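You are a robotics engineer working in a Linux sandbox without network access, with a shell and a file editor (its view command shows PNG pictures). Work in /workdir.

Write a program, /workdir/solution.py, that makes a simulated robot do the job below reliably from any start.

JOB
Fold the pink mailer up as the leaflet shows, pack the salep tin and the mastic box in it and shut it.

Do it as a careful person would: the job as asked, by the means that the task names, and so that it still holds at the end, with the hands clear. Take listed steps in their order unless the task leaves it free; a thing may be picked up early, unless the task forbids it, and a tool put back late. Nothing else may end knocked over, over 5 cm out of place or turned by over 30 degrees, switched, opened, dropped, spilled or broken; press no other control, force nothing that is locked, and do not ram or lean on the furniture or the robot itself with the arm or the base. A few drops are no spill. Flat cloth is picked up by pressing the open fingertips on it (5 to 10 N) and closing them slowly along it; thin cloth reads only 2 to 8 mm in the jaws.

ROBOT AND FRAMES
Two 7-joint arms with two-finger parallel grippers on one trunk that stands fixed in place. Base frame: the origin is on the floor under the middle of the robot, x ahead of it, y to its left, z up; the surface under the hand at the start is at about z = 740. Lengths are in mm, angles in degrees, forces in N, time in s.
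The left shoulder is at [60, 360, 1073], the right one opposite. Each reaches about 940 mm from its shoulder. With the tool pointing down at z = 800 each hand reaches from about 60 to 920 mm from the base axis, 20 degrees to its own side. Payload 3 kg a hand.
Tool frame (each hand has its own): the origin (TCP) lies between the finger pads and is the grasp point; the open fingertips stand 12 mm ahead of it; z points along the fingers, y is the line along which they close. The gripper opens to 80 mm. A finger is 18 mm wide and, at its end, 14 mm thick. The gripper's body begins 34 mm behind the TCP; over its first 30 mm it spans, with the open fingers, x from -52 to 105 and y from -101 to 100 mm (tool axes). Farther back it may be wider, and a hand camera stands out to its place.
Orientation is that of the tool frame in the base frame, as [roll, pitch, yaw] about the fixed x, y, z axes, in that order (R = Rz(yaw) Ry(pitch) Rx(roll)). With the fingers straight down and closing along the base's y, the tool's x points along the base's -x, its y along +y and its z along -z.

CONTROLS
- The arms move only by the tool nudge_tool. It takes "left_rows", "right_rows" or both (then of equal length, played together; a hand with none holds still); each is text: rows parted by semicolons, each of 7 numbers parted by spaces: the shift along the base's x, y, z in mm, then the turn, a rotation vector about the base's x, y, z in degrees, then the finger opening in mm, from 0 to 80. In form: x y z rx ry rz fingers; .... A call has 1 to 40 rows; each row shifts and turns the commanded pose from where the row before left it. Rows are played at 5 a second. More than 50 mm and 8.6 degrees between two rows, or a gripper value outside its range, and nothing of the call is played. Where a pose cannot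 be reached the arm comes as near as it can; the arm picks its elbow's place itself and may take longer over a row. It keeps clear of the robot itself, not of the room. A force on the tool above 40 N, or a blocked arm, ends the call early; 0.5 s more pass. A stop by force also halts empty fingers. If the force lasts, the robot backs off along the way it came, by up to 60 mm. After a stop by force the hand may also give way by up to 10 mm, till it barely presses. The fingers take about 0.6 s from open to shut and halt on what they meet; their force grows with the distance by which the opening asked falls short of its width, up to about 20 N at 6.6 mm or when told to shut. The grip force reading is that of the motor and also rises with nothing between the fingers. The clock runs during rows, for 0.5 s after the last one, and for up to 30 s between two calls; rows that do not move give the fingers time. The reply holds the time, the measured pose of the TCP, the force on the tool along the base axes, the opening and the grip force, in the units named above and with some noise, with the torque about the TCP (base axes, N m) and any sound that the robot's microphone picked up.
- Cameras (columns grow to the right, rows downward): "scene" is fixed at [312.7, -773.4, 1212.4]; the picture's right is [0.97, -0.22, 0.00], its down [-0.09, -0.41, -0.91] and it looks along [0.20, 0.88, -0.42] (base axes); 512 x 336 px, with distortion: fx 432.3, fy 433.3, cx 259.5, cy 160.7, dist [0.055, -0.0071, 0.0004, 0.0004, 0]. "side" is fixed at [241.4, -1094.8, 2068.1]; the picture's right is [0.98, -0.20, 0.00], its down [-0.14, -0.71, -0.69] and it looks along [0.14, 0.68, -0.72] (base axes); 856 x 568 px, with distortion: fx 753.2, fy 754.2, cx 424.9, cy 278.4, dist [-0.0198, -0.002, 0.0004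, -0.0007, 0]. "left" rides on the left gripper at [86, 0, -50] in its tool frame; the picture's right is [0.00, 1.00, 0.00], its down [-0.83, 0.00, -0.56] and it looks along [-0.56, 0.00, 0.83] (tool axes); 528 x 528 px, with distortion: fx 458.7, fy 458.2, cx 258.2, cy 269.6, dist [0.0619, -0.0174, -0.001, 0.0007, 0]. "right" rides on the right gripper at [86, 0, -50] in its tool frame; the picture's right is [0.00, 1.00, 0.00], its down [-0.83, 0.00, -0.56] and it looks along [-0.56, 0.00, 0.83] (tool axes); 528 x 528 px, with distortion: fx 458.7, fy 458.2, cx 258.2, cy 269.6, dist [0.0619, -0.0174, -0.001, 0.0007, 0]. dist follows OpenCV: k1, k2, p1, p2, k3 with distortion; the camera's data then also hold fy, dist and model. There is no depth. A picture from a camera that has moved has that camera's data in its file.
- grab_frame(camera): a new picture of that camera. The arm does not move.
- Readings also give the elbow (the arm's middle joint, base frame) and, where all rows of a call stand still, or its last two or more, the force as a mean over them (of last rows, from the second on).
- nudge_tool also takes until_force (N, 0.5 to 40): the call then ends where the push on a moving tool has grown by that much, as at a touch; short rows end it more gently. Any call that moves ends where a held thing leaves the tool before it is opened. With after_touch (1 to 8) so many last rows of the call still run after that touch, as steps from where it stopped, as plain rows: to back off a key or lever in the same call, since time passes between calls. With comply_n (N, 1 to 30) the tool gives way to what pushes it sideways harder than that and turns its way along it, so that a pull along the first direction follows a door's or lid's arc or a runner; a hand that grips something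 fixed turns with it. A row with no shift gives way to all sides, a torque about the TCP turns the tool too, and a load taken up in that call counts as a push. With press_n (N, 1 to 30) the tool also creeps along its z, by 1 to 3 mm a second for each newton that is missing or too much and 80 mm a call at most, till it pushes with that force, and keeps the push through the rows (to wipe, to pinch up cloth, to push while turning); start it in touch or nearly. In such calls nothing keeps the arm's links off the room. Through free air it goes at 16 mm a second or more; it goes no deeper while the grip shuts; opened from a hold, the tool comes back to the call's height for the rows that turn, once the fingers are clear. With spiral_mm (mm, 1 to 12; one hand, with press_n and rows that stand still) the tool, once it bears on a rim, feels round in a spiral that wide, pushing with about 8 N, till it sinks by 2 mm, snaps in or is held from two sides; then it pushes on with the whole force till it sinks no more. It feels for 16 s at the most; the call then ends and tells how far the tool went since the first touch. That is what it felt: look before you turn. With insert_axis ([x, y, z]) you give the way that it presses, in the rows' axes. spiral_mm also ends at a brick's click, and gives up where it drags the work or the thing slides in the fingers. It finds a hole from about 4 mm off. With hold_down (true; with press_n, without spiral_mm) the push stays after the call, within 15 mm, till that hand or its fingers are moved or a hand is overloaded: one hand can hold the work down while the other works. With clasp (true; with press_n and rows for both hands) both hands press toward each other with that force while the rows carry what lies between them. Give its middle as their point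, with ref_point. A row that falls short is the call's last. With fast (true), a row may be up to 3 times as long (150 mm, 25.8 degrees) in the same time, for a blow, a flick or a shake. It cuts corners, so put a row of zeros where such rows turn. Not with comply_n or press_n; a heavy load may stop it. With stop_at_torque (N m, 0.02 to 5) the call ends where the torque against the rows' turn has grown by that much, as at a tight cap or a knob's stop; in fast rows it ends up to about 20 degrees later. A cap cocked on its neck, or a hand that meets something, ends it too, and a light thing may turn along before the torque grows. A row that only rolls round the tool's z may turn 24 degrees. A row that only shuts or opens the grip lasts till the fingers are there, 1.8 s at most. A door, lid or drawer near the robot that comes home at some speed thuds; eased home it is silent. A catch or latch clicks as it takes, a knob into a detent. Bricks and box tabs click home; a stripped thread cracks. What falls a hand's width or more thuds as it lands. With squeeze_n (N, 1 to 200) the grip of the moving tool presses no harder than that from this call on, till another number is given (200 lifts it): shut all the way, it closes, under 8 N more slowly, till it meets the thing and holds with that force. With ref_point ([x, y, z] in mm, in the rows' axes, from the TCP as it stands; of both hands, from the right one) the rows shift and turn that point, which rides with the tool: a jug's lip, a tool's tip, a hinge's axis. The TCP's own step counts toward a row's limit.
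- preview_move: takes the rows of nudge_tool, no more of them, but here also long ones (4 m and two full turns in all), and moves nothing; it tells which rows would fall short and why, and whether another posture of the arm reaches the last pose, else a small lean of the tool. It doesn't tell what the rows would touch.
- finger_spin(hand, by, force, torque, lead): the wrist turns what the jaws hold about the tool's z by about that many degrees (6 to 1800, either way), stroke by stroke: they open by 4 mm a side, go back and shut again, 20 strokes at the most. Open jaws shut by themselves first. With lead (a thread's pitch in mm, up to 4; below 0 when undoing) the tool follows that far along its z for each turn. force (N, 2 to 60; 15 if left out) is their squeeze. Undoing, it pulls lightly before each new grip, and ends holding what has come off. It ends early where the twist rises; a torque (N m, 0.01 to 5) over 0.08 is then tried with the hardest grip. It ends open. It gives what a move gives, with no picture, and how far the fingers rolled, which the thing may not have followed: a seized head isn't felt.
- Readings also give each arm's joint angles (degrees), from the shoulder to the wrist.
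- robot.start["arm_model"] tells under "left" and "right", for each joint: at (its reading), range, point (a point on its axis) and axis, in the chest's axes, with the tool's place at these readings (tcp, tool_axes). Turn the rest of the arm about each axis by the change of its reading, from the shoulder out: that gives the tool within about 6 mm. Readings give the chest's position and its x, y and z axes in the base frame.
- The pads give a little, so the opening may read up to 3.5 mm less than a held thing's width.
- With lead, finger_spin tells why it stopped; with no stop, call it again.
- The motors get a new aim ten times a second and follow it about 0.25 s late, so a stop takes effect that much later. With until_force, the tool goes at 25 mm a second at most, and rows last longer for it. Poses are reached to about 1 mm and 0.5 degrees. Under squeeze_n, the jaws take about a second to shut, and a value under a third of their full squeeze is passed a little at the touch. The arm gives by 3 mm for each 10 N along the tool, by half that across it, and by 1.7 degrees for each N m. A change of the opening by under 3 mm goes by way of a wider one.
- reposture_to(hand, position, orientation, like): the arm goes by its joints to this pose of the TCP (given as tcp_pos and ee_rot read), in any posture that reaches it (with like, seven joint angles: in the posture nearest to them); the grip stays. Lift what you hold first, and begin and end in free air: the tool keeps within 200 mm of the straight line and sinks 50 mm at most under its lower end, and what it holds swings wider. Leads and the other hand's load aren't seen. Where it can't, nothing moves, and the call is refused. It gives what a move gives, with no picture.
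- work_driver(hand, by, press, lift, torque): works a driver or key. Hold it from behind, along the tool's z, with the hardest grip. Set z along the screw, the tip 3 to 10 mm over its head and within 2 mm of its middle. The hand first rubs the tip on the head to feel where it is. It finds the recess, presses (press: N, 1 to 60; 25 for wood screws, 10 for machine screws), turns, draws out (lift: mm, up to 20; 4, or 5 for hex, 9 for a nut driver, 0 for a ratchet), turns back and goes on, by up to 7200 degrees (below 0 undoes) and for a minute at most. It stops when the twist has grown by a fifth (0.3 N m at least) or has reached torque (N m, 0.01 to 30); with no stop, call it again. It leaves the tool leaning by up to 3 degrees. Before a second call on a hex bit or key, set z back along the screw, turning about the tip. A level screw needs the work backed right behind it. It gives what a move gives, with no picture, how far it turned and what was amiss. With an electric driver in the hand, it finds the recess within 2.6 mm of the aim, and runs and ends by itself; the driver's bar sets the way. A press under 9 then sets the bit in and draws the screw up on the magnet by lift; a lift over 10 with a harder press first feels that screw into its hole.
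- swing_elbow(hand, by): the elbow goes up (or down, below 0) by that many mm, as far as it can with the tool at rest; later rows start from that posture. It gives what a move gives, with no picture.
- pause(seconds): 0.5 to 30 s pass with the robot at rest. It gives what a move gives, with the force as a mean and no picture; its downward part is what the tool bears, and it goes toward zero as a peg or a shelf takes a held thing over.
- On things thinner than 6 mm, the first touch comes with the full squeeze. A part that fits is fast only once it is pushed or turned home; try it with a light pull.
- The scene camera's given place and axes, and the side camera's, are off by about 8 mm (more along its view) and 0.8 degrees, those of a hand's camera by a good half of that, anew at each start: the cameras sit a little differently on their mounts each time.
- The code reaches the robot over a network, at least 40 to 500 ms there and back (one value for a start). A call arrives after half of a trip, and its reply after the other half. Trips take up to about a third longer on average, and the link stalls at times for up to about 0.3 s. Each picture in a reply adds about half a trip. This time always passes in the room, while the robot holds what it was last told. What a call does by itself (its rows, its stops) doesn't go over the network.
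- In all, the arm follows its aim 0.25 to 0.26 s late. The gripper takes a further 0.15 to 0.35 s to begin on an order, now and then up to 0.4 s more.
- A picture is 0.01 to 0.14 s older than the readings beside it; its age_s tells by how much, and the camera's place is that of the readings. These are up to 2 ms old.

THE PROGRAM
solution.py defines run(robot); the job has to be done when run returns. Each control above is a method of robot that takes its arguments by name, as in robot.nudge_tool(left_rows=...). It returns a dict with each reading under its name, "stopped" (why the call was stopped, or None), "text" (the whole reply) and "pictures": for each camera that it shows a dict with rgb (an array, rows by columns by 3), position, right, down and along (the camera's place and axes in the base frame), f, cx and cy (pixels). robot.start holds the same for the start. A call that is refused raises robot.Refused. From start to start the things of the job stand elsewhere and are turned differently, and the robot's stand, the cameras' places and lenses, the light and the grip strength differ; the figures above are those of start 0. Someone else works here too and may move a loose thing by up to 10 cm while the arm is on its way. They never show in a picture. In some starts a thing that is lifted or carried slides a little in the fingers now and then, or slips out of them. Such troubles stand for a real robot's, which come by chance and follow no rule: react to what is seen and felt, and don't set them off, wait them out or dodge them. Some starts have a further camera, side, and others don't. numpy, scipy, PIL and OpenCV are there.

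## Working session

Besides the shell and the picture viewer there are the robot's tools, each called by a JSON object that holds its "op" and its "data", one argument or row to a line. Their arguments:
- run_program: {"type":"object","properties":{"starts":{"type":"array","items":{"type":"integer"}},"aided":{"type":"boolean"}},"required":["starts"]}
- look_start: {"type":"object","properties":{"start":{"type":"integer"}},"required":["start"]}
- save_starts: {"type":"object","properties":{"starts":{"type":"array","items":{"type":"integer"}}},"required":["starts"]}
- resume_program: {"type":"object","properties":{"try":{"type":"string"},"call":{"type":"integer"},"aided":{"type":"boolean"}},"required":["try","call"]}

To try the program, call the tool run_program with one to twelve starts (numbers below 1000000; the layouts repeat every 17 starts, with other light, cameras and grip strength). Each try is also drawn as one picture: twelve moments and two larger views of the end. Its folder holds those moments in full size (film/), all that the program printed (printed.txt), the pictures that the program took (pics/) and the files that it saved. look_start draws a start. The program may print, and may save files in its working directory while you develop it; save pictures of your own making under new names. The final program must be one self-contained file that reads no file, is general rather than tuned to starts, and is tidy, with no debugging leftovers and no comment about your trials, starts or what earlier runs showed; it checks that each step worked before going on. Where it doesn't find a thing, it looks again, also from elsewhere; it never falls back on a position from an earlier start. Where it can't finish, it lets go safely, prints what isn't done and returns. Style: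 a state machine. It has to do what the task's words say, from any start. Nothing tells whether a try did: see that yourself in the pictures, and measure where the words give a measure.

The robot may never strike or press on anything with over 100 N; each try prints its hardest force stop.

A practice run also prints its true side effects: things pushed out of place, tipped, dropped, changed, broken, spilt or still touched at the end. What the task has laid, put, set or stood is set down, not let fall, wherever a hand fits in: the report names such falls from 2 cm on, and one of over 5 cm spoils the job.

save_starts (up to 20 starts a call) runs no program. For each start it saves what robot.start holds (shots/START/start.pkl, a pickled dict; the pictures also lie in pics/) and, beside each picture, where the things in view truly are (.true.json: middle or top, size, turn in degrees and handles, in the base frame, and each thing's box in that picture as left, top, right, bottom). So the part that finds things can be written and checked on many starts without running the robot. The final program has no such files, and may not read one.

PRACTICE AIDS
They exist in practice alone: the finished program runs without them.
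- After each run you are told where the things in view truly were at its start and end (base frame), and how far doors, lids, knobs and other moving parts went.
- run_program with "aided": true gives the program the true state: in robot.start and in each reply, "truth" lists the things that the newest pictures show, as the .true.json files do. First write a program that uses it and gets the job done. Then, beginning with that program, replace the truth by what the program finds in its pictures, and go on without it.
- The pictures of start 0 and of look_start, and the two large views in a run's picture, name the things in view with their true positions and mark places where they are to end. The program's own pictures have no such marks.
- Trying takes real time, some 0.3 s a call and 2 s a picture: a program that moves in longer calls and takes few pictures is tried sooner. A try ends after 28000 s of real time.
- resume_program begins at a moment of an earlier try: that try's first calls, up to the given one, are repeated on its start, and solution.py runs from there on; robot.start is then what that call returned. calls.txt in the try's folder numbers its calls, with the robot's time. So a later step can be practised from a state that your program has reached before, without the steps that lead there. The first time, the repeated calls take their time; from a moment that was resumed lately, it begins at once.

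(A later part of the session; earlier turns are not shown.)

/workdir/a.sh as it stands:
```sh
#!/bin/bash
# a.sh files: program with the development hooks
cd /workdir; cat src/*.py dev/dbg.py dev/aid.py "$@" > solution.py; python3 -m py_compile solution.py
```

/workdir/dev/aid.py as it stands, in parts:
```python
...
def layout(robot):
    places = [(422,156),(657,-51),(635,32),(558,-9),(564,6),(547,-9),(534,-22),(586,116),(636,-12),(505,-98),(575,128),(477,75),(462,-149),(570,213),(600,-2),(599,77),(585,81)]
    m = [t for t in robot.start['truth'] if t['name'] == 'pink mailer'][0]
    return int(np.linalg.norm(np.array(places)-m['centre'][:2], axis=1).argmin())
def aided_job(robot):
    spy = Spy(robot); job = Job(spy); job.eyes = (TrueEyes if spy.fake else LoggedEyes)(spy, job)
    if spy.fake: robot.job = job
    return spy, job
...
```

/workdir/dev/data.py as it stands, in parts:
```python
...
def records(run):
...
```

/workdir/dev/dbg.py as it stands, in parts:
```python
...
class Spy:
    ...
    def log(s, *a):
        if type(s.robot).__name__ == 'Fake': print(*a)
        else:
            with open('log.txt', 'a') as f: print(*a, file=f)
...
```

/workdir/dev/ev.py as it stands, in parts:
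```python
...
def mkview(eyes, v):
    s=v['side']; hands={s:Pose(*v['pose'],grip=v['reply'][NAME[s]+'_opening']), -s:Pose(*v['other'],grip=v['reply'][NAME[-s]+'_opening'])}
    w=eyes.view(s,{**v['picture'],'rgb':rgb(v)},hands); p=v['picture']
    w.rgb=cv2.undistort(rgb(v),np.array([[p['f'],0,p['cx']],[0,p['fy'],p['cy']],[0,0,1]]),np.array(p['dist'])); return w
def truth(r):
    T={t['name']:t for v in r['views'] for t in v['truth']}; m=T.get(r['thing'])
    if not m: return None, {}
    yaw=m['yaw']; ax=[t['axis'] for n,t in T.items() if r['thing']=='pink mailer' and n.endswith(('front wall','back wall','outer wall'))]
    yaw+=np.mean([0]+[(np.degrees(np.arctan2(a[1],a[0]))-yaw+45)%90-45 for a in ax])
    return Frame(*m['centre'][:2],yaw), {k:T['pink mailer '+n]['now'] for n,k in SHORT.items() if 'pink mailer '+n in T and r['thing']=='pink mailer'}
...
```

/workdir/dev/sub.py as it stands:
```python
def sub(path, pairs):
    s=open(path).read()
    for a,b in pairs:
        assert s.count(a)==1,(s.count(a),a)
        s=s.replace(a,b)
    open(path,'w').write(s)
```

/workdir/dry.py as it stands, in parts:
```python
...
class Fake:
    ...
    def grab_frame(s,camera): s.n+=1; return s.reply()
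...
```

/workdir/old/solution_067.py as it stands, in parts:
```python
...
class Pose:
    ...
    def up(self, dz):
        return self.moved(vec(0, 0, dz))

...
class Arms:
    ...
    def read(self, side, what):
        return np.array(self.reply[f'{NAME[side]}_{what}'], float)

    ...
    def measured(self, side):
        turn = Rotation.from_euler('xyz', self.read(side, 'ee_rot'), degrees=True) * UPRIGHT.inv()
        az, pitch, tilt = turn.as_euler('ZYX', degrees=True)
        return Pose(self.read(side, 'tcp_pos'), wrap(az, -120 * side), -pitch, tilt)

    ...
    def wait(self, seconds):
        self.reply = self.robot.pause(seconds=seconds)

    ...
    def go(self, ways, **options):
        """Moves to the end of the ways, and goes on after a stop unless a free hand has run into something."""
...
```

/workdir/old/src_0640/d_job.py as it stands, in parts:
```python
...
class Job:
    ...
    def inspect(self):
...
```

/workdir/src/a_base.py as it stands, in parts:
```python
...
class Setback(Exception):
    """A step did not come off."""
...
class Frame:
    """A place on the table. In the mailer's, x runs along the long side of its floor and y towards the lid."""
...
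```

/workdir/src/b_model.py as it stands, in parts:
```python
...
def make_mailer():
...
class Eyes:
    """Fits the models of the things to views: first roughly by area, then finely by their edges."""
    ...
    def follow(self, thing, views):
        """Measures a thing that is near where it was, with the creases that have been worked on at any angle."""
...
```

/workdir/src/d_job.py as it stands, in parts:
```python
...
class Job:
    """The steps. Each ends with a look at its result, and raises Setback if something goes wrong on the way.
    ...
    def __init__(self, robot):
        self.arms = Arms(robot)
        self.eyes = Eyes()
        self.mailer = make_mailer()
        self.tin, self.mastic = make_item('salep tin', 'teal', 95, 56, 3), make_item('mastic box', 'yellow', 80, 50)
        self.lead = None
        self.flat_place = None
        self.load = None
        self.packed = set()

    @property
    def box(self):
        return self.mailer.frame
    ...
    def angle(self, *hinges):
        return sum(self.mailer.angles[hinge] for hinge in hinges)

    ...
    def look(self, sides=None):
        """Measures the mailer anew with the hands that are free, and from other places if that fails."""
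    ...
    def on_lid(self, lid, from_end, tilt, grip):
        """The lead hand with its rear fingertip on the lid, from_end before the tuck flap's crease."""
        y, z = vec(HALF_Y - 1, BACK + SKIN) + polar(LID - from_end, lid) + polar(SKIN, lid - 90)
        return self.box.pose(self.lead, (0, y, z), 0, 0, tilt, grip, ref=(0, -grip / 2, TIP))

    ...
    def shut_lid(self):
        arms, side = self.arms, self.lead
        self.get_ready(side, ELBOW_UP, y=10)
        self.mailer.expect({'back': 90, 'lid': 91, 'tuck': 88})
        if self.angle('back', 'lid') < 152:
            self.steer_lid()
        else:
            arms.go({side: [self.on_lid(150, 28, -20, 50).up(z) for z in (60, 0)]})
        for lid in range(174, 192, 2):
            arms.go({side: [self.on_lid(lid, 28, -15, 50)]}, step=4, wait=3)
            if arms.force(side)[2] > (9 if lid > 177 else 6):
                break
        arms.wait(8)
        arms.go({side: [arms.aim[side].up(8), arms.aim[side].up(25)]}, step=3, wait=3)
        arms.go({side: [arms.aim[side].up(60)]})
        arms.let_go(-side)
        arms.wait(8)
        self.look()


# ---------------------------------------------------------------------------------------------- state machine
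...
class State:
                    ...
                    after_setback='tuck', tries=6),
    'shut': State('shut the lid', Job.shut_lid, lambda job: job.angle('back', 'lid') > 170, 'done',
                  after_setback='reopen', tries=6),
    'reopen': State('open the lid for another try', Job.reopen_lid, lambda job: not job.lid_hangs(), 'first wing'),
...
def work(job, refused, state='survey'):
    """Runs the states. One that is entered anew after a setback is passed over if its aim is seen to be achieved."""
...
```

```bash
cd /workdir; python3 - <<'E'
from PIL import Image, ImageDraw
import glob
L=[('5006','474'),('5006','521'),('5006','522'),('5011','482'),('5011','528'),('5011','529'),('5003','529'),('5003','566'),('5003','567')]
M=Image.new('RGB',(3*420,3*420))
for i,(s,n) in enumerate(L):
    f=glob.glob(f'runs/071_start{s}/pics/{n}_*.png')[0]; im=Image.open(f).convert('RGB').resize((420,420),Image.LANCZOS)
    ImageDraw.Draw(im).text((4,4),s+' '+f.split('/')[-1],fill=(0,0,255)); M.paste(im,(i%3*420,i//3*420))
M.save('pics/m.png')
E
cat dev/aid.py dev/dbg.py | head -150
```

```text
# ---- development only: eyes that log what they find beside the truth, and a stand-in for dry runs
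import pickle
KEYS = {'F': 'front', 'B': 'back', 'LID': 'lid', 'T': 'tuck'}
for _k, _s in (('l', LEFT), ('r', RIGHT)):
    KEYS.update({_k+'fe': ('front ear', _s), _k+'be': ('back ear', _s), _k+'o': ('outer', _s), _k+'t': ('top', _s), _k+'i': ('inner', _s), _k+'w': ('wing', _s)})
class LoggedEyes(Eyes):
    def __init__(s, spy, job): super().__init__(); s.spy = spy; s.job = job; s.q = None
    def view(s, side, picture, hands):
        v = super().view(side, picture, hands); P = lambda h: (h.p, h.az, h.lean, h.tilt)
        v.rec = dict(side=side, picture={k: w for k, w in picture.items() if k != 'rgb'}, pose=P(hands[side]), other=P(hands[-side]), truth=[s.spy.tr[n] for n in s.spy.fresh], call=s.spy.n,
                     reply={k: w for k, w in s.job.arms.reply.items() if k.startswith(('left_', 'right_'))})
        return v
    def accept(s, thing, state, views, least):
        s.q = s.agreement(thing, state, views); return super().accept(thing, state, views, least)
    def logged(s, kind, thing, views):
        f = thing.frame; s.q = None
        fn = [q.function for q in inspect.stack(0)[2:] if q.function not in ('<listcomp>', '<genexpr>', 'look', '<lambda>', 'sees')][0]
        with open('looks.pkl', 'ab') as o:
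            pickle.dump(dict(kind=kind, step=fn, thing=thing.name, frame=f and (f.x, f.y, f.yaw), floor=thing.floor, angles=dict(thing.angles), loose=thing.loose, hints=thing.hints, truth=dict(s.spy.tr),
                             offsets=dict(s.offsets), calibrated=s.calibrated, views=[v.rec for v in views]), o)
        t0 = time.process_time(); ok = getattr(Eyes, kind)(s, thing, views)
        T = {t['name']: t for v in views for t in v.rec['truth']}; out = 'EYES %s %s %s %s %s %.1fs' % (fn, kind, thing.name[:6], ok, s.q and '%d/%d' % s.q, time.process_time()-t0)
        m = T.get(thing.name)
        if m and thing.frame:
            yaw = m['yaw']; ax = [t['axis'] for n, t in T.items() if thing.angles and n.endswith(('front wall', 'back wall', 'outer wall'))]
            yaw += np.mean([0]+[(np.degrees(np.arctan2(a[1], a[0]))-yaw+45) % 90-45 for a in ax])
            d = Frame(*m['centre'][:2], yaw).local(thing.frame.point(0, 0)); out += ' d %.1f %.1f %.1f |' % (d[0], d[1], (thing.frame.yaw-yaw+90) % 180-90)
            if thing.angles: out += ' '.join('%s %.0f/%.0f' % (k, thing.angles[KEYS[k]], T['pink mailer '+n]['now']) for n, k in SHORT.items() if 'pink mailer '+n in T and abs(thing.angles[KEYS[k]]-T['pink mailer '+n]['now']) > 2.5)
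            elif s.job.mailer.frame: out += ' in box %s %.0f tilt %s' % (fm(s.job.box.local(np.array(m['centre']))), wrap(m['yaw']-s.job.box.yaw), m.get('tilt'))
        s.spy.log(out); return ok
    def find(s, thing, views): return s.logged('find', thing, views)
    def follow(s, thing, views): return s.logged('follow', thing, views)
    def calibrate(s, thing, views): return s.logged('calibrate', thing, views)
class TrueEyes:
    calibrated = False
    def __init__(s, spy, job): s.spy = spy; s.job = job
    def view(s, *a): pass
    def find(s, thing, views):
        t = s.spy.tr[thing.name]; thing.frame = thing.frame or Frame(t['centre'][0], t['centre'][1], t['yaw'])
        thing.angles.update(thing.hints); thing.angles.update(thing.loose); thing.loose = {}; thing.hints = {}
        return True
    follow = find
    def calibrate(s, thing, views): s.calibrated = True
def layout(robot):
    places = [(422,156),(657,-51),(635,32),(558,-9),(564,6),(547,-9),(534,-22),(586,116),(636,-12),(505,-98),(575,128),(477,75),(462,-149),(570,213),(600,-2),(599,77),(585,81)]
    m = [t for t in robot.start['truth'] if t['name'] == 'pink mailer'][0]
    return int(np.linalg.norm(np.array(places)-m['centre'][:2], axis=1).argmin())
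def aided_job(robot):
    spy = Spy(robot); job = Job(spy); job.eyes = (TrueEyes if spy.fake else LoggedEyes)(spy, job)
    if spy.fake: robot.job = job
    return spy, job
_Setback = Setback
class Setback(_Setback):
    def __init__(s, why):
        super().__init__(why)
        with open('log.txt', 'a') as f: print('SETBACK', why, file=f)
# ---- development only
import inspect, time
fm = lambda v: '['+' '.join('%.1f' % x for x in v)+']'
SHORT = {'front wall':'F','back wall':'B','lid':'LID','tuck flap':'T','left front ear':'lfe','right front ear':'rfe','left back ear':'lbe','right back ear':'rbe',
 'left outer wall':'lo','left wall top':'lt','left inner wall':'li','right outer wall':'ro','right wall top':'rt','right inner wall':'ri','left lid wing':'lw','right lid wing':'rw'}
class Spy:
    def __init__(s, robot):
        s.robot = robot; s.start = robot.start; s.Refused = robot.Refused; s.n = 0; s.tr = {}; s.seen = {}; s.moved = -1; s.take(robot.start); s.tag = ''; s.fake = type(robot).__name__ == 'Fake'
    def log(s, *a):
        if type(s.robot).__name__ == 'Fake': print(*a)
        else:
            with open('log.txt', 'a') as f: print(*a, file=f)
    def take(s, r):
        s.fresh = set()
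        for t in r.get('truth', []): s.tr[t['name']] = t; s.fresh.add(t['name']); s.seen[t['name']] = s.n
    def frame(s):
        m = s.tr['pink mailer']; yaw = m['yaw']
        ax = [t['axis'] for n, t in s.tr.items() if not s.fake and n in s.fresh and n.endswith(('front wall', 'back wall', 'outer wall'))]
        if ax: yaw += np.mean([0]+[(np.degrees(np.arctan2(a[1], a[0]))-yaw+45) % 90-45 for a in ax])
        return Frame(m['centre'][0], m['centre'][1], yaw)
    def expect(s, G=None, **angles):
        if type(s.robot).__name__ == "Fake": s.robot.expect(G, angles); s.take(s.robot.reply())
    def angle(s, k):
        return [s.tr.get('pink mailer '+n, {'now': 72})['now'] for n, v in SHORT.items() if v == k][0]
    def ang(s):
        m = s.tr.get('pink mailer')
        if not m: return ''
        return ' '.join('%s=%.0f' % (v, s.tr['pink mailer '+k]['now']) for k, v in SHORT.items() if 'pink mailer '+k in s.fresh and abs(s.tr['pink mailer '+k]['now']) >= 1) + \
          ' | m %d %d %d y%d t%s' % (*m.get('centre'), m.get('yaw'), m.get('tilt'))
    def __getattr__(s, name):
        def call(**kw):
            r = getattr(s.robot, name)(**kw); s.n += 1; s.take(r); out = []
            if name != 'grab_frame': s.moved = s.n-2
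            fr = [f for f in inspect.stack(0)[1:] if f.function not in ('move', 'go', 'press', 'call', 'both', '<lambda>', '<listcomp>', 'grip', 'wait', 'picture', 'spied', 'advance')][0]
            F = s.frame() if 'pink mailer' in s.tr else Frame(0, 0, 0)
            for h in ('left', 'right'):
                if h+'_rows' in kw or kw.get('hand') == h:
                    out.append('%s%s f%s g%.1f' % (h[0].upper(), fm(F.local(np.array(r[h+'_tcp_pos']))), fm(Frame(0,0,-F.yaw).along(*r[h+'_force'])), r[h+'_opening']))
            snd = [l[:170] for l in r['text'].split('\n') if not l.startswith(('left_', 'right_', 'chest', 'clock', 'stops so far')) and "joints allow" not in l] if name != 'grab_frame' else [kw['camera']]
            s.log('#%d %s:%d%s t=%.0f %s | %s %s' % (s.n, fr.function, fr.lineno, s.tag, r.get('clock', 0), ' '.join(out), s.ang(), ' / '.join(snd))); s.tag = ''
            if 'left_joint angles' in r and type(s.robot).__name__ != 'Fake':
                with open('q.txt', 'a') as f: print(s.n, *[v for h in ('left', 'right') for v in (*r[h+'_joint angles'], r[h+'_opening'])], file=f)
            return r
        return call
```

View /workdir/pics/m.png

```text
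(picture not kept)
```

```bash
cd /workdir; cmp solution.py old/solution_067.py && echo final-build; grep -h "^EYES shut_lid" runs/066_*/log.txt | cut -c1-160; echo; grep -E "steer_lid|shut_lid" runs/066_start296/log.txt | cut -c1-170; echo; for r in runs/066_*; do grep -E "shut_lid:15(4|5)" $r/log.txt | grep -B1 -m1 "t=[0-9]*  |" | head -1 | cut -c1-130; done
cat > solution.py <<'E'
def run(robot):
    print('\n'.join(l for l in robot.start['text'].split('\n') if 'joint' not in l and 'chest' not in l and 'elbow' not in l))
    robot.grab_frame(camera='scene')
    robot.grab_frame(camera='left')
    robot.grab_frame(camera='right')
E
```

```text
final-build
EYES shut_lid follow pink m True 508/531 0.5s d 0.6 0.2 0.0 |lt 78/83 li 90/96 rw 96/91
EYES shut_lid follow pink m True 475/530 0.7s d -0.4 0.8 0.3 |rt 90/85 ri 90/94
EYES shut_lid follow pink m True 451/497 0.4s d -0.2 -0.3 0.0 |rt 90/83 ri 90/96
EYES shut_lid follow pink m True 503/539 0.5s d 0.5 0.8 0.3 |lt 90/84 li 90/96 rt 90/87 rw 95/92
EYES shut_lid follow pink m True 479/538 0.5s d -0.5 0.6 0.2 |rt 90/84 ri 90/95
EYES shut_lid follow pink m True 547/592 0.6s d 0.5 1.6 0.2 |lt 90/85 li 90/94 rw 96/92
EYES shut_lid follow pink m True 465/488 0.6s d 0.4 -1.1 -0.2 |lt 90/86 li 90/93 rt 90/87
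EYES shut_lid follow pink m True 494/517 0.5s d 2.0 0.3 0.1 |lt 90/82 li 90/97 rt 90/87 ri 90/93 rw 93/90
EYES shut_lid follow pink m True 495/517 0.5s d 1.2 0.6 -0.2 |lt 90/83 li 90/96
EYES shut_lid follow pink m True 521/556 0.4s d -0.1 0.5 -0.7 |lt 90/82 li 90/98 rt 90/87 ri 90/93
EYES shut_lid follow pink m True 469/492 0.5s d -0.1 0.1 -0.0 |lt 90/83 li 90/96 rt 90/86 ri 90/93
EYES shut_lid follow pink m True 520/546 0.4s d 0.5 0.5 0.7 |lt 90/84 li 90/96

#429 steer_lid:1506 t=903 R[0.3 90.2 165.5] f[-1.3 -0.5 0.2] g80.3 | F=86 B=84 LID=-18 T=52 lfe=90 lbe=90 lo=90 lt=83 li=96 rt=88 lw=92 rw=91 | m 518 -61 741 y-91 t0 
#430 steer_lid:1510 t=910 R[-0.8 -30.4 137.1] f[-0.7 0.7 2.2] g80.2 | F=86 B=91 LID=48 T=52 lfe=90 lbe=90 lo=90 lt=83 li=96 rt=88 lw=92 rw=91 | m 518 -62 741 y-91 t0 
#431 steer_lid:1512 t=911 R[0.3 -27.5 125.4] f[0.3 0.2 1.4] g72.0 | F=86 B=91 LID=47 T=59 lfe=90 lbe=90 lo=90 lt=83 li=96 rt=88 lw=92 rw=91 | m 517 -62 741 y-92 t0 
#432 steer_lid:1512 t=912 R[0.2 -28.1 122.5] f[0.6 0.0 1.8] g69.3 | F=86 B=91 LID=48 T=67 lfe=90 lbe=90 lo=90 lt=83 li=96 rt=88 lw=92 rw=91 | m 517 -62 741 y-92 t0 
#433 steer_lid:1512 t=914 R[-0.5 -27.5 119.3] f[0.7 0.3 2.0] g65.3 | F=86 B=91 LID=48 T=78 lfe=90 lbe=90 lo=90 lt=83 li=96 rt=88 lw=92 rw=91 | m 517 -62 741 y-92 t0 
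#434 steer_lid:1512 t=915 R[-0.1 -25.4 115.3] f[-0.7 -1.6 1.6] g60.5 | F=86 B=91 LID=49 T=87 lfe=90 lbe=90 lo=90 lt=83 li=96 rt=88 lw=92 rw=91 | m 516 -62 741 y-92 t0 
#435 steer_lid:1512 t=916 R[-0.6 -22.7 112.2] f[1.2 -2.2 1.8] g57.7 | F=86 B=91 LID=49 T=97 lfe=90 lbe=90 lo=90 lt=83 li=96 rt=88 lw=92 rw=91 | m 516 -62 741 y-92 t0 
#436 steer_lid:1512 t=918 R[-0.6 -19.8 109.9] f[-0.2 -1.6 1.9] g53.9 | F=86 B=91 LID=50 T=106 lfe=90 lbe=90 lo=90 lt=83 li=96 rt=88 lw=92 rw=91 | m 516 -62 741 y-92 t0 
#437 steer_lid:1512 t=919 R[-0.5 -16.4 106.7] f[-0.5 -2.4 2.4] g50.6 | F=86 B=91 LID=50 T=116 lfe=90 lbe=90 lo=90 lt=83 li=96 rt=88 lw=92 rw=91 | m 516 -62 741 y-92 t0 
#438 steer_lid:1514 t=921 R[-0.7 -19.7 97.3] f[-0.2 -1.7 2.2] g50.7 | F=86 B=91 LID=56 T=118 lfe=90 lbe=90 lo=90 lt=83 li=96 rt=88 lw=92 rw=91 | m 516 -62 741 y-92 t0 
#439 steer_lid:1514 t=922 R[-0.6 -22.7 91.8] f[-1.3 -2.8 6.0] g50.7 | F=86 B=91 LID=64 T=115 lfe=90 lbe=90 lo=90 lt=83 li=96 rt=88 lw=92 rw=91 | m 516 -62 741 y-92 t0 
#440 steer_lid:1514 t=924 R[-0.5 -24.7 89.0] f[-1.6 -0.4 5.7] g51.3 | F=86 B=91 LID=69 T=110 lfe=90 lbe=90 lo=90 lt=83 li=96 rt=88 lw=92 rw=91 | m 516 -62 741 y-92 t0 
#441 steer_lid:1516 t=926 R[0.0 -32.1 85.4] f[-0.5 2.9 3.0] g50.5 | F=86 LID=77 T=98 lfe=90 rfe=90 lbe=90 lo=90 lt=83 li=96 rt=88 lw=92 rw=91 | m 516 -62 741 y-92 t0 
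#442 steer_lid:1516 t=928 R[0.4 -32.1 86.2] f[-0.7 0.4 2.0] g49.6 | F=86 LID=83 T=95 lfe=90 rfe=90 lbe=90 lo=90 lt=83 li=96 rt=88 lw=92 rw=91 | m 516 -62 741 y-92 t0 
#443 steer_lid:1516 t=930 R[0.2 -41.8 90.7] f[1.0 1.7 2.3] g50.3 | F=86 LID=84 T=94 lfe=90 rfe=90 lbe=90 lo=90 lt=83 li=96 rt=88 lw=92 rw=91 | m 516 -62 741 y-92 t0 
#444 shut_lid:1527 t=931 R[0.1 -44.4 88.3] f[-0.9 -0.7 0.5] g49.9 | F=86 LID=84 T=94 lfe=90 rfe=90 lbe=90 lo=90 lt=83 li=96 rt=88 lw=92 rw=91 | m 516 -62 741 y-92 t0 
#445 shut_lid:1527 t=932 R[0.5 -44.7 85.7] f[-1.1 2.0 1.6] g50.1 | F=86 LID=86 T=93 lfe=90 rfe=90 lbe=90 lo=90 lt=83 li=96 rt=88 lw=92 rw=91 | m 516 -62 741 y-92 t0 
#446 shut_lid:1527 t=934 R[1.4 -44.6 82.9] f[-0.4 -0.3 1.2] g49.9 | F=86 LID=89 T=91 lfe=90 rfe=90 lbe=90 lo=90 lt=83 li=96 rt=88 lw=92 rw=91 | m 516 -62 741 y-92 t0 
#447 shut_lid:1527 t=935 R[1.7 -44.6 80.3] f[-0.2 0.4 1.8] g49.9 | F=86 LID=91 T=89 lfe=90 rfe=90 lbe=90 lo=90 lt=83 li=96 rt=88 lw=92 rw=91 | m 516 -62 741 y-92 t0 
#448 shut_lid:1527 t=936 R[1.2 -44.5 79.1] f[1.2 -0.7 6.3] g49.8 | F=86 LID=91 T=88 lfe=90 rfe=90 lbe=90 lo=90 lt=83 li=96 rt=88 lw=92 rw=91 | m 516 -62 741 y-92 t0 
#449 shut_lid:1527 t=938 R[1.3 -44.2 78.4] f[3.6 -3.4 12.1] g49.3 | F=86 LID=91 T=88 lfe=90 rfe=90 lbe=90 lo=90 lt=83 li=96 rt=87 lw=92 rw=91 | m 516 -62 741 y-92 t0 
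#450 shut_lid:1530 t=946  | F=86 LID=91 T=88 lfe=90 rfe=90 lbe=90 lo=90 lt=83 li=96 rt=87 lw=92 rw=91 | m 516 -62 741 y-92 t0 
#451 shut_lid:1531 t=950 R[0.6 -44.6 100.0] f[0.5 0.8 -0.3] g50.0 | F=86 LID=91 T=88 lfe=90 rfe=90 lbe=90 lo=90 lt=83 li=96 rt=87 lw=92 rw=91 | m 516 -62 741 y-92 t0 
#452 shut_lid:1532 t=950 R[0.8 -44.1 159.4] f[-0.1 -0.1 0.0] g50.0 | F=86 B=91 LID=91 T=88 lfe=90 lbe=90 lo=90 lt=83 li=96 rt=87 lw=92 rw=91 | m 516 -62 741 y-92 t0 
#454 shut_lid:1534 t=961  | F=86 LID=91 T=88 lfe=90 rfe=90 lo=90 lt=83 li=96 rt=87 ri=92 lw=92 rw=91 | m 516 -63 741 y-92 t0 
EYES shut_lid follow pink m True 508/531 0.5s d 0.6 0.2 0.0 |lt 78/83 li 90/96 rw 96/91
```

{"op": "resume_program", "data": {
  "try": "071_start5003",
  "call": 501
}}

```text
start 5003: the program ran to its end; ended at 1033 s after 3 calls; force stops 1, the hardest at 40 N; side effects: parcel lid is still touched; parcel flap is still touched; parcel left side is still touched; parcel left roll is still touched; picture: runs/072_start5003/film.png
truly, at the start (base frame, mm): pink mailer middle [547.0, -9.0, 741.0], turned -127.0 degrees; salep tin middle [637.0, 335.0, 748.0], turned 74.0 degrees; pink mailer inside top [550.0, -12.0, 743.0], turned -127.0 degrees; mastic box middle [562.0, -356.0, 748.0], turned 74.0 degrees; pink mailer right lid wing middle [624.0, -190.0, 741.0], turned to 0.0 degrees (shut 90.0, open 0.0); pink mailer tuck flap middle [746.0, -159.0, 741.0], turned to -0.0 degrees (shut 90.0, open 0.0); pink mailer left front ear middle [546.0, 129.0, 741.0], turned to -0.0 degrees (shut 90.0, open 0.0); pink mailer lid middle [682.0, -111.0, 741.0], turned to -0.0 degrees (shut 90.0, open 0.0); pink mailer right back ear middle [548.0, -148.0, 741.0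], turned to 0.0 degrees (shut 90.0, open 0.0); pink mailer back wall middle [615.0, -61.0, 741.0], turned to -0.0 degrees (shut 90.0, open 0.0); pink mailer left inner wall middle [656.0, 136.0, 741.0], turned to 0.0 degrees (shut 90.0, open 0.0); pink mailer left wall top middle [637.0, 110.0, 741.0], turned to 0.0 degrees (shut 90.0, open 0.0); pink mailer left outer wall middle [617.0, 85.0, 741.0], turned to -0.0 degrees (shut 90.0, open 0.0); pink mailer front wall middle [479.0, 42.0, 741.0], turned to 0.0 degrees (shut 90.0, open 0.0); pink mailer left lid wing middle [742.0, -33.0, 741.0], turned to 0.0 degrees (shut 90.0, open 0.0); pink mailer right outer wall middle [476.0, -103.0, 741.0], turned to -0.0 degrees (shut 90.0, open 0.0)
truly, at the end (base frame, mm): pink mailer middle [489.0, -57.0, 741.0], turned -94.0 degrees; salep tin middle [497.0, -22.0, 751.0], turned -5.0 degrees; pink mailer inside top [493.0, -57.0, 743.0], turned -94.0 degrees; mastic box middle [495.0, -80.0, 751.0], turned -4.0 degrees; pink mailer left wall top middle [495.0, 28.0, 800.0], turned to 80.6 degrees (shut 90.0, open 0.0); pink mailer lid middle [493.0, -57.0, 820.0], turned to 67.0 degrees (shut 90.0, open 0.0); pink mailer left lid wing middle [490.0, 19.0, 800.0], turned to 92.1 degrees (shut 90.0, open 0.0); pink mailer tuck flap middle [440.0, -54.0, 815.0], turned to 106.6 degrees (shut 90.0, open 0.0); pink mailer left outer wall middle [495.0, 31.0, 771.0], turned to 89.7 degrees (shut 90.0, open 0.0); pink mailer left inner wall middle [495.0, 24.0, 772.0], turned to 98.6 degrees (shut 90.0, open 0.0); pink mailer left back ear middle [526.0, 26.0, 769.0], turned to 89.5 degrees (shut 90.0, open 0.0); pink mailer left front ear middle [462.0, 30.0, 771.0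], turned to 89.5 degrees (shut 90.0, open 0.0); pink mailer front wall middle [431.0, -53.0, 770.0], turned to 86.1 degrees (shut 90.0, open 0.0); pink mailer right lid wing middle [479.0, -133.0, 800.0], turned to 92.0 degrees (shut 90.0, open 0.0); pink mailer right wall top middle [483.0, -142.0, 800.0], turned to 86.8 degrees (shut 90.0, open 0.0); pink mailer back wall middle [545.0, -61.0, 771.0], turned to 91.3 degrees (shut 90.0, open 0.0)
truly, parts that move: pink mailer right lid wing turns from 90 (shut) to 0 (open) degrees: 0 at the start, 0 to 155 on the way, 92 at the end; pink mailer tuck flap turns from 90 (shut) to 0 (open) degrees: -0 at the start, -25.4 to 125.5 on the way, 106.6 at the end; pink mailer left front ear turns from 90 (shut) to 0 (open) degrees: -0 at the start, -27.7 to 145.6 on the way, 89.5 at the end; pink mailer lid turns from 90 (shut) to 0 (open) degrees: -0 at the start, -42.2 to 68 on the way, 67 at the end; pink mailer right back ear turns from 90 (shut) to 0 (open) degrees: 0 at the start, -30.7 to 142.3 on the way, 89.4 at the end; pink mailer back wall turns from 90 (shut) to 0 (open) degrees: -0 at the start, -0.1 to 149 on the way, 91.3 at the end; pink mailer left inner wall turns from 90 (shut) to 0 (open) degrees: 0 at the start, -1.3 to 117.3 on the way, 98.6 at the end; pink mailer left wall top turns from 90 (shut) to 0 (open) degrees: 0 at the start, -1.6 to 98.4 on the way, 80.6 at the end
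clock: 1032.9
left_tcp_pos: [508.0, 41.0, 807.6]
left_ee_rot: [-162.3, 33.5, 118.4]
left_force: [-2.3, 0.9, 11.1]
left_mean force: [-1.22, 1.0, 10.78]
left_wrist_torque: [-0.08, 0.08, -0.01]
left_opening: 0.0
left_grip_force: 21.4
right_tcp_pos: [468.7, -56.0, 836.1]
right_ee_rot: [171.9, 0.7, -91.4]
right_force: [6.6, -3.6, 22.4]
right_mean force: [6.7, -4.24, 21.94]
right_wrist_torque: [0.07, -1.77, -0.36]
right_opening: 55.6
right_grip_force: 24.5
stops so far: 1, the hardest at 40 N
```

```bash
cd /workdir; cp old/solution_067.py solution.py; for r in runs/066_*; do grep "shut_lid:1527" $r/log.txt | tail -1 | cut -c1-110; done; cat dev/y5.py; echo ----; sed -n 1,60p dev/ev.py; ls *.py *.sh
```

```text
#449 shut_lid:1527 t=938 R[1.3 -44.2 78.4] f[3.6 -3.4 12.1] g49.3 | F=86 LID=91 T=88 lfe=90 rfe=90 lbe=90 lo=9
#459 shut_lid:1527 t=1060 L[0.7 -45.5 78.2] f[-2.8 -3.3 14.4] g48.2 | F=86 LID=91 T=88 lfe=90 rfe=90 rbe=90 lt
#464 shut_lid:1527 t=961 L[0.0 -43.5 78.2] f[-2.4 -1.8 13.1] g49.0 | F=86 LID=91 T=88 lfe=90 rfe=90 rbe=90 lt=
#470 shut_lid:1527 t=1125 R[0.4 -45.1 78.0] f[2.9 -2.9 12.7] g48.9 | F=86 LID=91 T=88 lfe=90 rfe=90 lbe=90 lo=
#455 shut_lid:1527 t=943 L[-0.4 -44.9 77.8] f[-2.4 -3.2 13.6] g48.9 | F=86 LID=91 T=88 lfe=90 rfe=90 rbe=90 lt
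#460 shut_lid:1527 t=1037 R[1.4 -43.0 78.4] f[1.4 -4.4 12.1] g48.9 | F=86 LID=91 T=88 lfe=90 rfe=90 lbe=90 lo=
#473 shut_lid:1527 t=1069 R[-2.3 -51.9 77.9] f[1.2 -2.6 12.2] g48.4 | F=87 LID=91 T=88 lfe=90 rfe=90 lbe=90 lo
#502 shut_lid:1527 t=993 R[2.5 -44.3 78.2] f[2.5 -3.5 10.9] g48.4 | F=87 LID=91 T=88 lfe=90 rfe=90 lbe=90 lo=9
#473 shut_lid:1527 t=1031 R[0.8 -45.9 78.1] f[2.6 -4.3 13.8] g48.5 | F=87 LID=91 T=88 lfe=90 rfe=90 lbe=90 lo=
#508 shut_lid:1527 t=1143 R[-0.4 -46.1 78.6] f[2.8 -3.0 11.3] g49.7 | F=86 LID=91 T=88 lfe=90 rfe=90 lbe=90 lo
#468 shut_lid:1527 t=1069 R[-1.0 -44.9 78.0] f[4.0 -3.9 12.7] g48.2 | F=86 LID=91 T=88 lfe=90 rfe=90 lbe=90 lo
#515 shut_lid:1527 t=1097 R[-1.0 -43.9 78.5] f[0.7 -1.3 10.3] g49.2 | F=87 LID=91 T=88 lfe=90 rfe=90 lbe=90 lo
def run(robot):
    spy, job = aided_job(robot); n = layout(robot)
    aborts = {5: [9], 12: [10, 10], 15: [4, 8], 3: [11]}.get(n, [])
    go, seen, shut, began = job.arms.go, [0], job.steer_lid, []
    def spied(ways, **kw):
        go(ways, **kw)
        if inspect.stack(0)[1].function == 'advance':
            seen[0] += 1
            if aborts and seen[0] == aborts[0]: aborts.pop(0); raise Setback('INJECTED')
    def counted():
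        seen[0] = 0; began.append(1); shut()
    job.arms.go, job.steer_lid = spied, counted
    if n in (13, 14):
        name = 'first wing' if n == 13 else 'second wing'; old = STATES[name]; grip, count = job.arms.grip, [0]
        STATES[name] = replace(old, achieved=lambda j: old.achieved(j) or not began)
        def press(side, opening, wait=2, **kw):
            if wait == 28:
                count[0] += 1
                if count[0] == n-12: opening, wait = (28, 6) if n == 13 else (23, 10)
            grip(side, opening, wait, **kw)
        job.arms.grip = press
    work(job, robot.Refused)
----
"""Offline checks of the vision on recorded looks."""
import sys, time; sys.path.insert(0,'/workdir/dev')
from data import *
exec(open('/workdir/src/a_base.py').read()+open('/workdir/src/b_model.py').read())
SHORT = {'front wall':'F','back wall':'B','lid':'LID','tuck flap':'T','left front ear':'lfe','right front ear':'rfe','left back ear':'lbe','right back ear':'rbe',
 'left outer wall':'lo','left wall top':'lt','left inner wall':'li','right outer wall':'ro','right wall top':'rt','right inner wall':'ri','left lid wing':'lw','right lid wing':'rw'}
KEYS = {'F': 'front', 'B': 'back', 'LID': 'lid', 'T': 'tuck'}
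for _k, _s in (('l', LEFT), ('r', RIGHT)):
    KEYS.update({_k+'fe': ('front ear', _s), _k+'be': ('back ear', _s), _k+'o': ('outer', _s), _k+'t': ('top', _s), _k+'i': ('inner', _s), _k+'w': ('wing', _s)})
def things(): return {t.name:t for t in (make_mailer(), make_item('salep tin','teal',95,56,3), make_item('mastic box','yellow',80,50))}
def mkview(eyes, v):
    s=v['side']; hands={s:Pose(*v['pose'],grip=v['reply'][NAME[s]+'_opening']), -s:Pose(*v['other'],grip=v['reply'][NAME[-s]+'_opening'])}
    w=eyes.view(s,{**v['picture'],'rgb':rgb(v)},hands); p=v['picture']
    w.rgb=cv2.undistort(rgb(v),np.array([[p['f'],0,p['cx']],[0,p['fy'],p['cy']],[0,0,1]]),np.array(p['dist'])); return w
def truth(r):
    T={t['name']:t for v in r['views'] for t in v['truth']}; m=T.get(r['thing'])
    if not m: return None, {}
    yaw=m['yaw']; ax=[t['axis'] for n,t in T.items() if r['thing']=='pink mailer' and n.endswith(('front wall','back wall','outer wall'))]
    yaw+=np.mean([0]+[(np.degrees(np.arctan2(a[1],a[0]))-yaw+45)%90-45 for a in ax])
    return Frame(*m['centre'][:2],yaw), {k:T['pink mailer '+n]['now'] for n,k in SHORT.items() if 'pink mailer '+n in T and r['thing']=='pink mailer'}
def draw(thing, view, state=None, z=2, tol=1.5, tag=''):
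    state=thing.state if state is None else state
    im=cv2.resize(np.where(view.free[...,None],view.rgb,view.rgb//2+np.uint8([0,0,60])),None,fx=z,fy=z,interpolation=cv2.INTER_CUBIC); e=Edges(thing,state,view,6)
    for p,x,a in zip(e.target,e.expected[e.found],np.abs(e.miss[e.found])<tol):
        if x: cv2.circle(im,tuple(int(round(16*((c+.5)*z-.5))) for c in p),int(12*z),(0,255,0) if a else (0,0,255),-1,cv2.LINE_AA,4)
    cv2.putText(im,tag,(5,18*z),0,.6*z,(0,0,255),z); return im
a.sh
b.sh
d.sh
dd.sh
dry.py
dry2.py
gaps.py
l.sh
m.py
mm.py
s.sh
sl.py
solution.py
st.sh
t1.py
t10.py
t11.py
t2.py
t3.py
t4.py
t5.py
t6.py
t7.py
t8.py
t9.py
v.sh
```

```bash
cd /workdir; cat > /tmp/fin.py <<'E'
import sys, glob, pickle; sys.path.insert(0,'/workdir/dev')
from ev import *
import data
print(open('/workdir/dev/data.py').read())
E
python3 /tmp/fin.py
python3 - <<'E'
import sys; sys.path.insert(0,'/workdir/dev')
from sub import sub
sub('/workdir/src/d_job.py', [
("""        self.packed = set()

""", """        self.packed = set()
        self.lid_went_home = False

"""),
("""                break
        arms.wait(8)
        arms.go({side: [arms.aim[side].up(8)""", """                break
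        self.lid_went_home = arms.measured(side).p[2] < self.on_lid(179, 28, -15, 50).p[2]
        arms.wait(8)
        arms.go({side: [arms.aim[side].up(8)"""),
("""        arms.wait(8)
        self.look()

""", """        arms.wait(8)
        self.look()

    def is_shut(self):
        \"\"\"Whether the lid was felt to go all the way down and is seen to stay there.\"\"\"
        return self.lid_went_home and self.angle('back', 'lid') > 177

"""),
("""    'shut': State('shut the lid', Job.shut_lid, lambda job: job.angle('back', 'lid') > 170, 'done',
                  after_setback='reopen', tries=6),""", """    'shut': State('shut the lid', Job.shut_lid, Job.is_shut, 'done', after_setback='reopen', tries=6),"""),
])
E
cat src/*.py | diff - old/solution_067.py
```

```text
import pickle, numpy as np, glob, os
from PIL import Image
def records(run):
    out=[]
    with open(f'/workdir/runs/{run}/looks.pkl','rb') as f:
        while True:
            try: out.append(pickle.load(f))
            except EOFError: break
    files=sorted((f for f in glob.glob(f'/workdir/runs/{run}/pics/*.png') if not os.path.basename(f).startswith('000_')), key=lambda f:int(os.path.basename(f).split('_')[0]))
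    calls=sorted({v['call'] for r in out for v in r['views']})
    if len(files)!=len(calls): print('count differs',run,len(files),len(calls))
    m=dict(zip(calls,files))
    for r in out:
        for v in r['views']:
            v['file']=m.get(v['call'])
            assert v['file'] is None or ('left' if v['side']<0 else 'right') in v['file']
    return out
def rgb(v): return np.array(Image.open(v['file']).convert('RGB'))
def sheet(ims, cols, size, path='/workdir/pics/m.png'):
    ims=[Image.fromarray(i) for i in ims]; ims=[i.resize((size,int(size*i.size[1]/i.size[0])),Image.LANCZOS) for i in ims]
    h=max(i.size[1] for i in ims); W=Image.new('RGB',(size*cols,h*((len(ims)+cols-1)//cols)))
    for k,i in enumerate(ims): W.paste(i,((k%cols)*size,(k//cols)*h))
    W.save(path)

768d767
<         self.lid_went_home = False
1531d1529
<         self.lid_went_home = arms.measured(side).p[2] < self.on_lid(179, 28, -15, 50).p[2]
1539,1542d1536
<     def is_shut(self):
<         """Whether the lid was felt to go all the way down and is seen to stay there."""
<         return self.lid_went_home and self.angle('back', 'lid') > 177
< 
1589c1583,1584
<     'shut': State('shut the lid', Job.shut_lid, Job.is_shut, 'done', after_setback='reopen', tries=6),
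---
>     'shut': State('shut the lid', Job.shut_lid, lambda job: job.angle('back', 'lid') > 170, 'done',
>                   after_setback='reopen', tries=6),
```

```bash
cd /workdir; cat > /tmp/fin.py <<'E'
import sys, glob, pickle, os; sys.path.insert(0,'/workdir/dev')
from ev import *
for d in sorted(glob.glob('/workdir/runs/06*/looks.pkl')):
    run=d.split('/')[-2]
    try: rs=records(run)
    except Exception as e: continue
    for r in rs[-4:]:
        if r['thing']!='pink mailer' or r['kind']!='follow' or any(v['file'] is None for v in r['views']): continue
        F,T=truth(r)
        if T.get('LID',0)<55: continue
        eyes=Eyes(); eyes.offsets=r['offsets']; eyes.calibrated=r['calibrated']
        m=make_mailer(); m.frame=Frame(*r['frame']); m.angles=dict(r['angles']); m.loose,m.hints=r['loose'],r['hints']
        ok=eyes.follow(m,[mkview(eyes,v) for v in r['views']])
        print(run,r['step'],ok,'seen %.1f true %.1f'%(m.angles['back']+m.angles['lid'],T.get('B',91.2)+T['LID']))
E
python3 /tmp/fin.py
cat > dev/y7.py <<'E'
def run(robot):
    spy, job = aided_job(robot); n = layout(robot)
    aborts = {5: [10], 12: [11], 8: [12], 4: [13]}.get(n, [])
    go, seen = job.arms.go, [0]
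    def spied(ways, **kw):
        go(ways, **kw)
        if inspect.stack(0)[1].function == 'advance':
            seen[0] += 1
            if aborts and seen[0] == aborts[0]: aborts.pop(0); raise Setback('INJECTED')
    job.arms.go = spied
    work(job, robot.Refused)
    spy.log('END', job.lid_went_home, job.angle('back', 'lid'), job.on_lid(179, 28, -15, 50).p[2])
E
./a.sh dev/y7.py
```

```text
060_start115 shut_lid True seen 182.5 true 182.3
060_start122 recover True seen 168.8 true 169.6
060_start122 get_ready True seen 168.3 true 169.4
062_start225 shut_lid True seen 181.5 true 182.3
```

```bash
cd /workdir; ls runs/066_start296; ls runs/066_start296/pics | wc -l; cat > /tmp/f2.py <<'E'
import sys; sys.path.insert(0,'/workdir/dev')
from ev import *
rs=records('066_start296')
for r in rs[-2:]: print(r['thing'],r['kind'],r['step'],[v['file'] for v in r['views']],truth(r)[1].get('LID'))
E
python3 /tmp/f2.py
```

```text
calls.txt
film
film.png
log.txt
looks.pkl
pics
printed.txt
q.txt
solution.py
136
pink mailer follow get_ready ['/workdir/runs/066_start296/pics/480_right.png'] -17.7
pink mailer follow shut_lid ['/workdir/runs/066_start296/pics/511_left.png', '/workdir/runs/066_start296/pics/512_right.png'] None
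```

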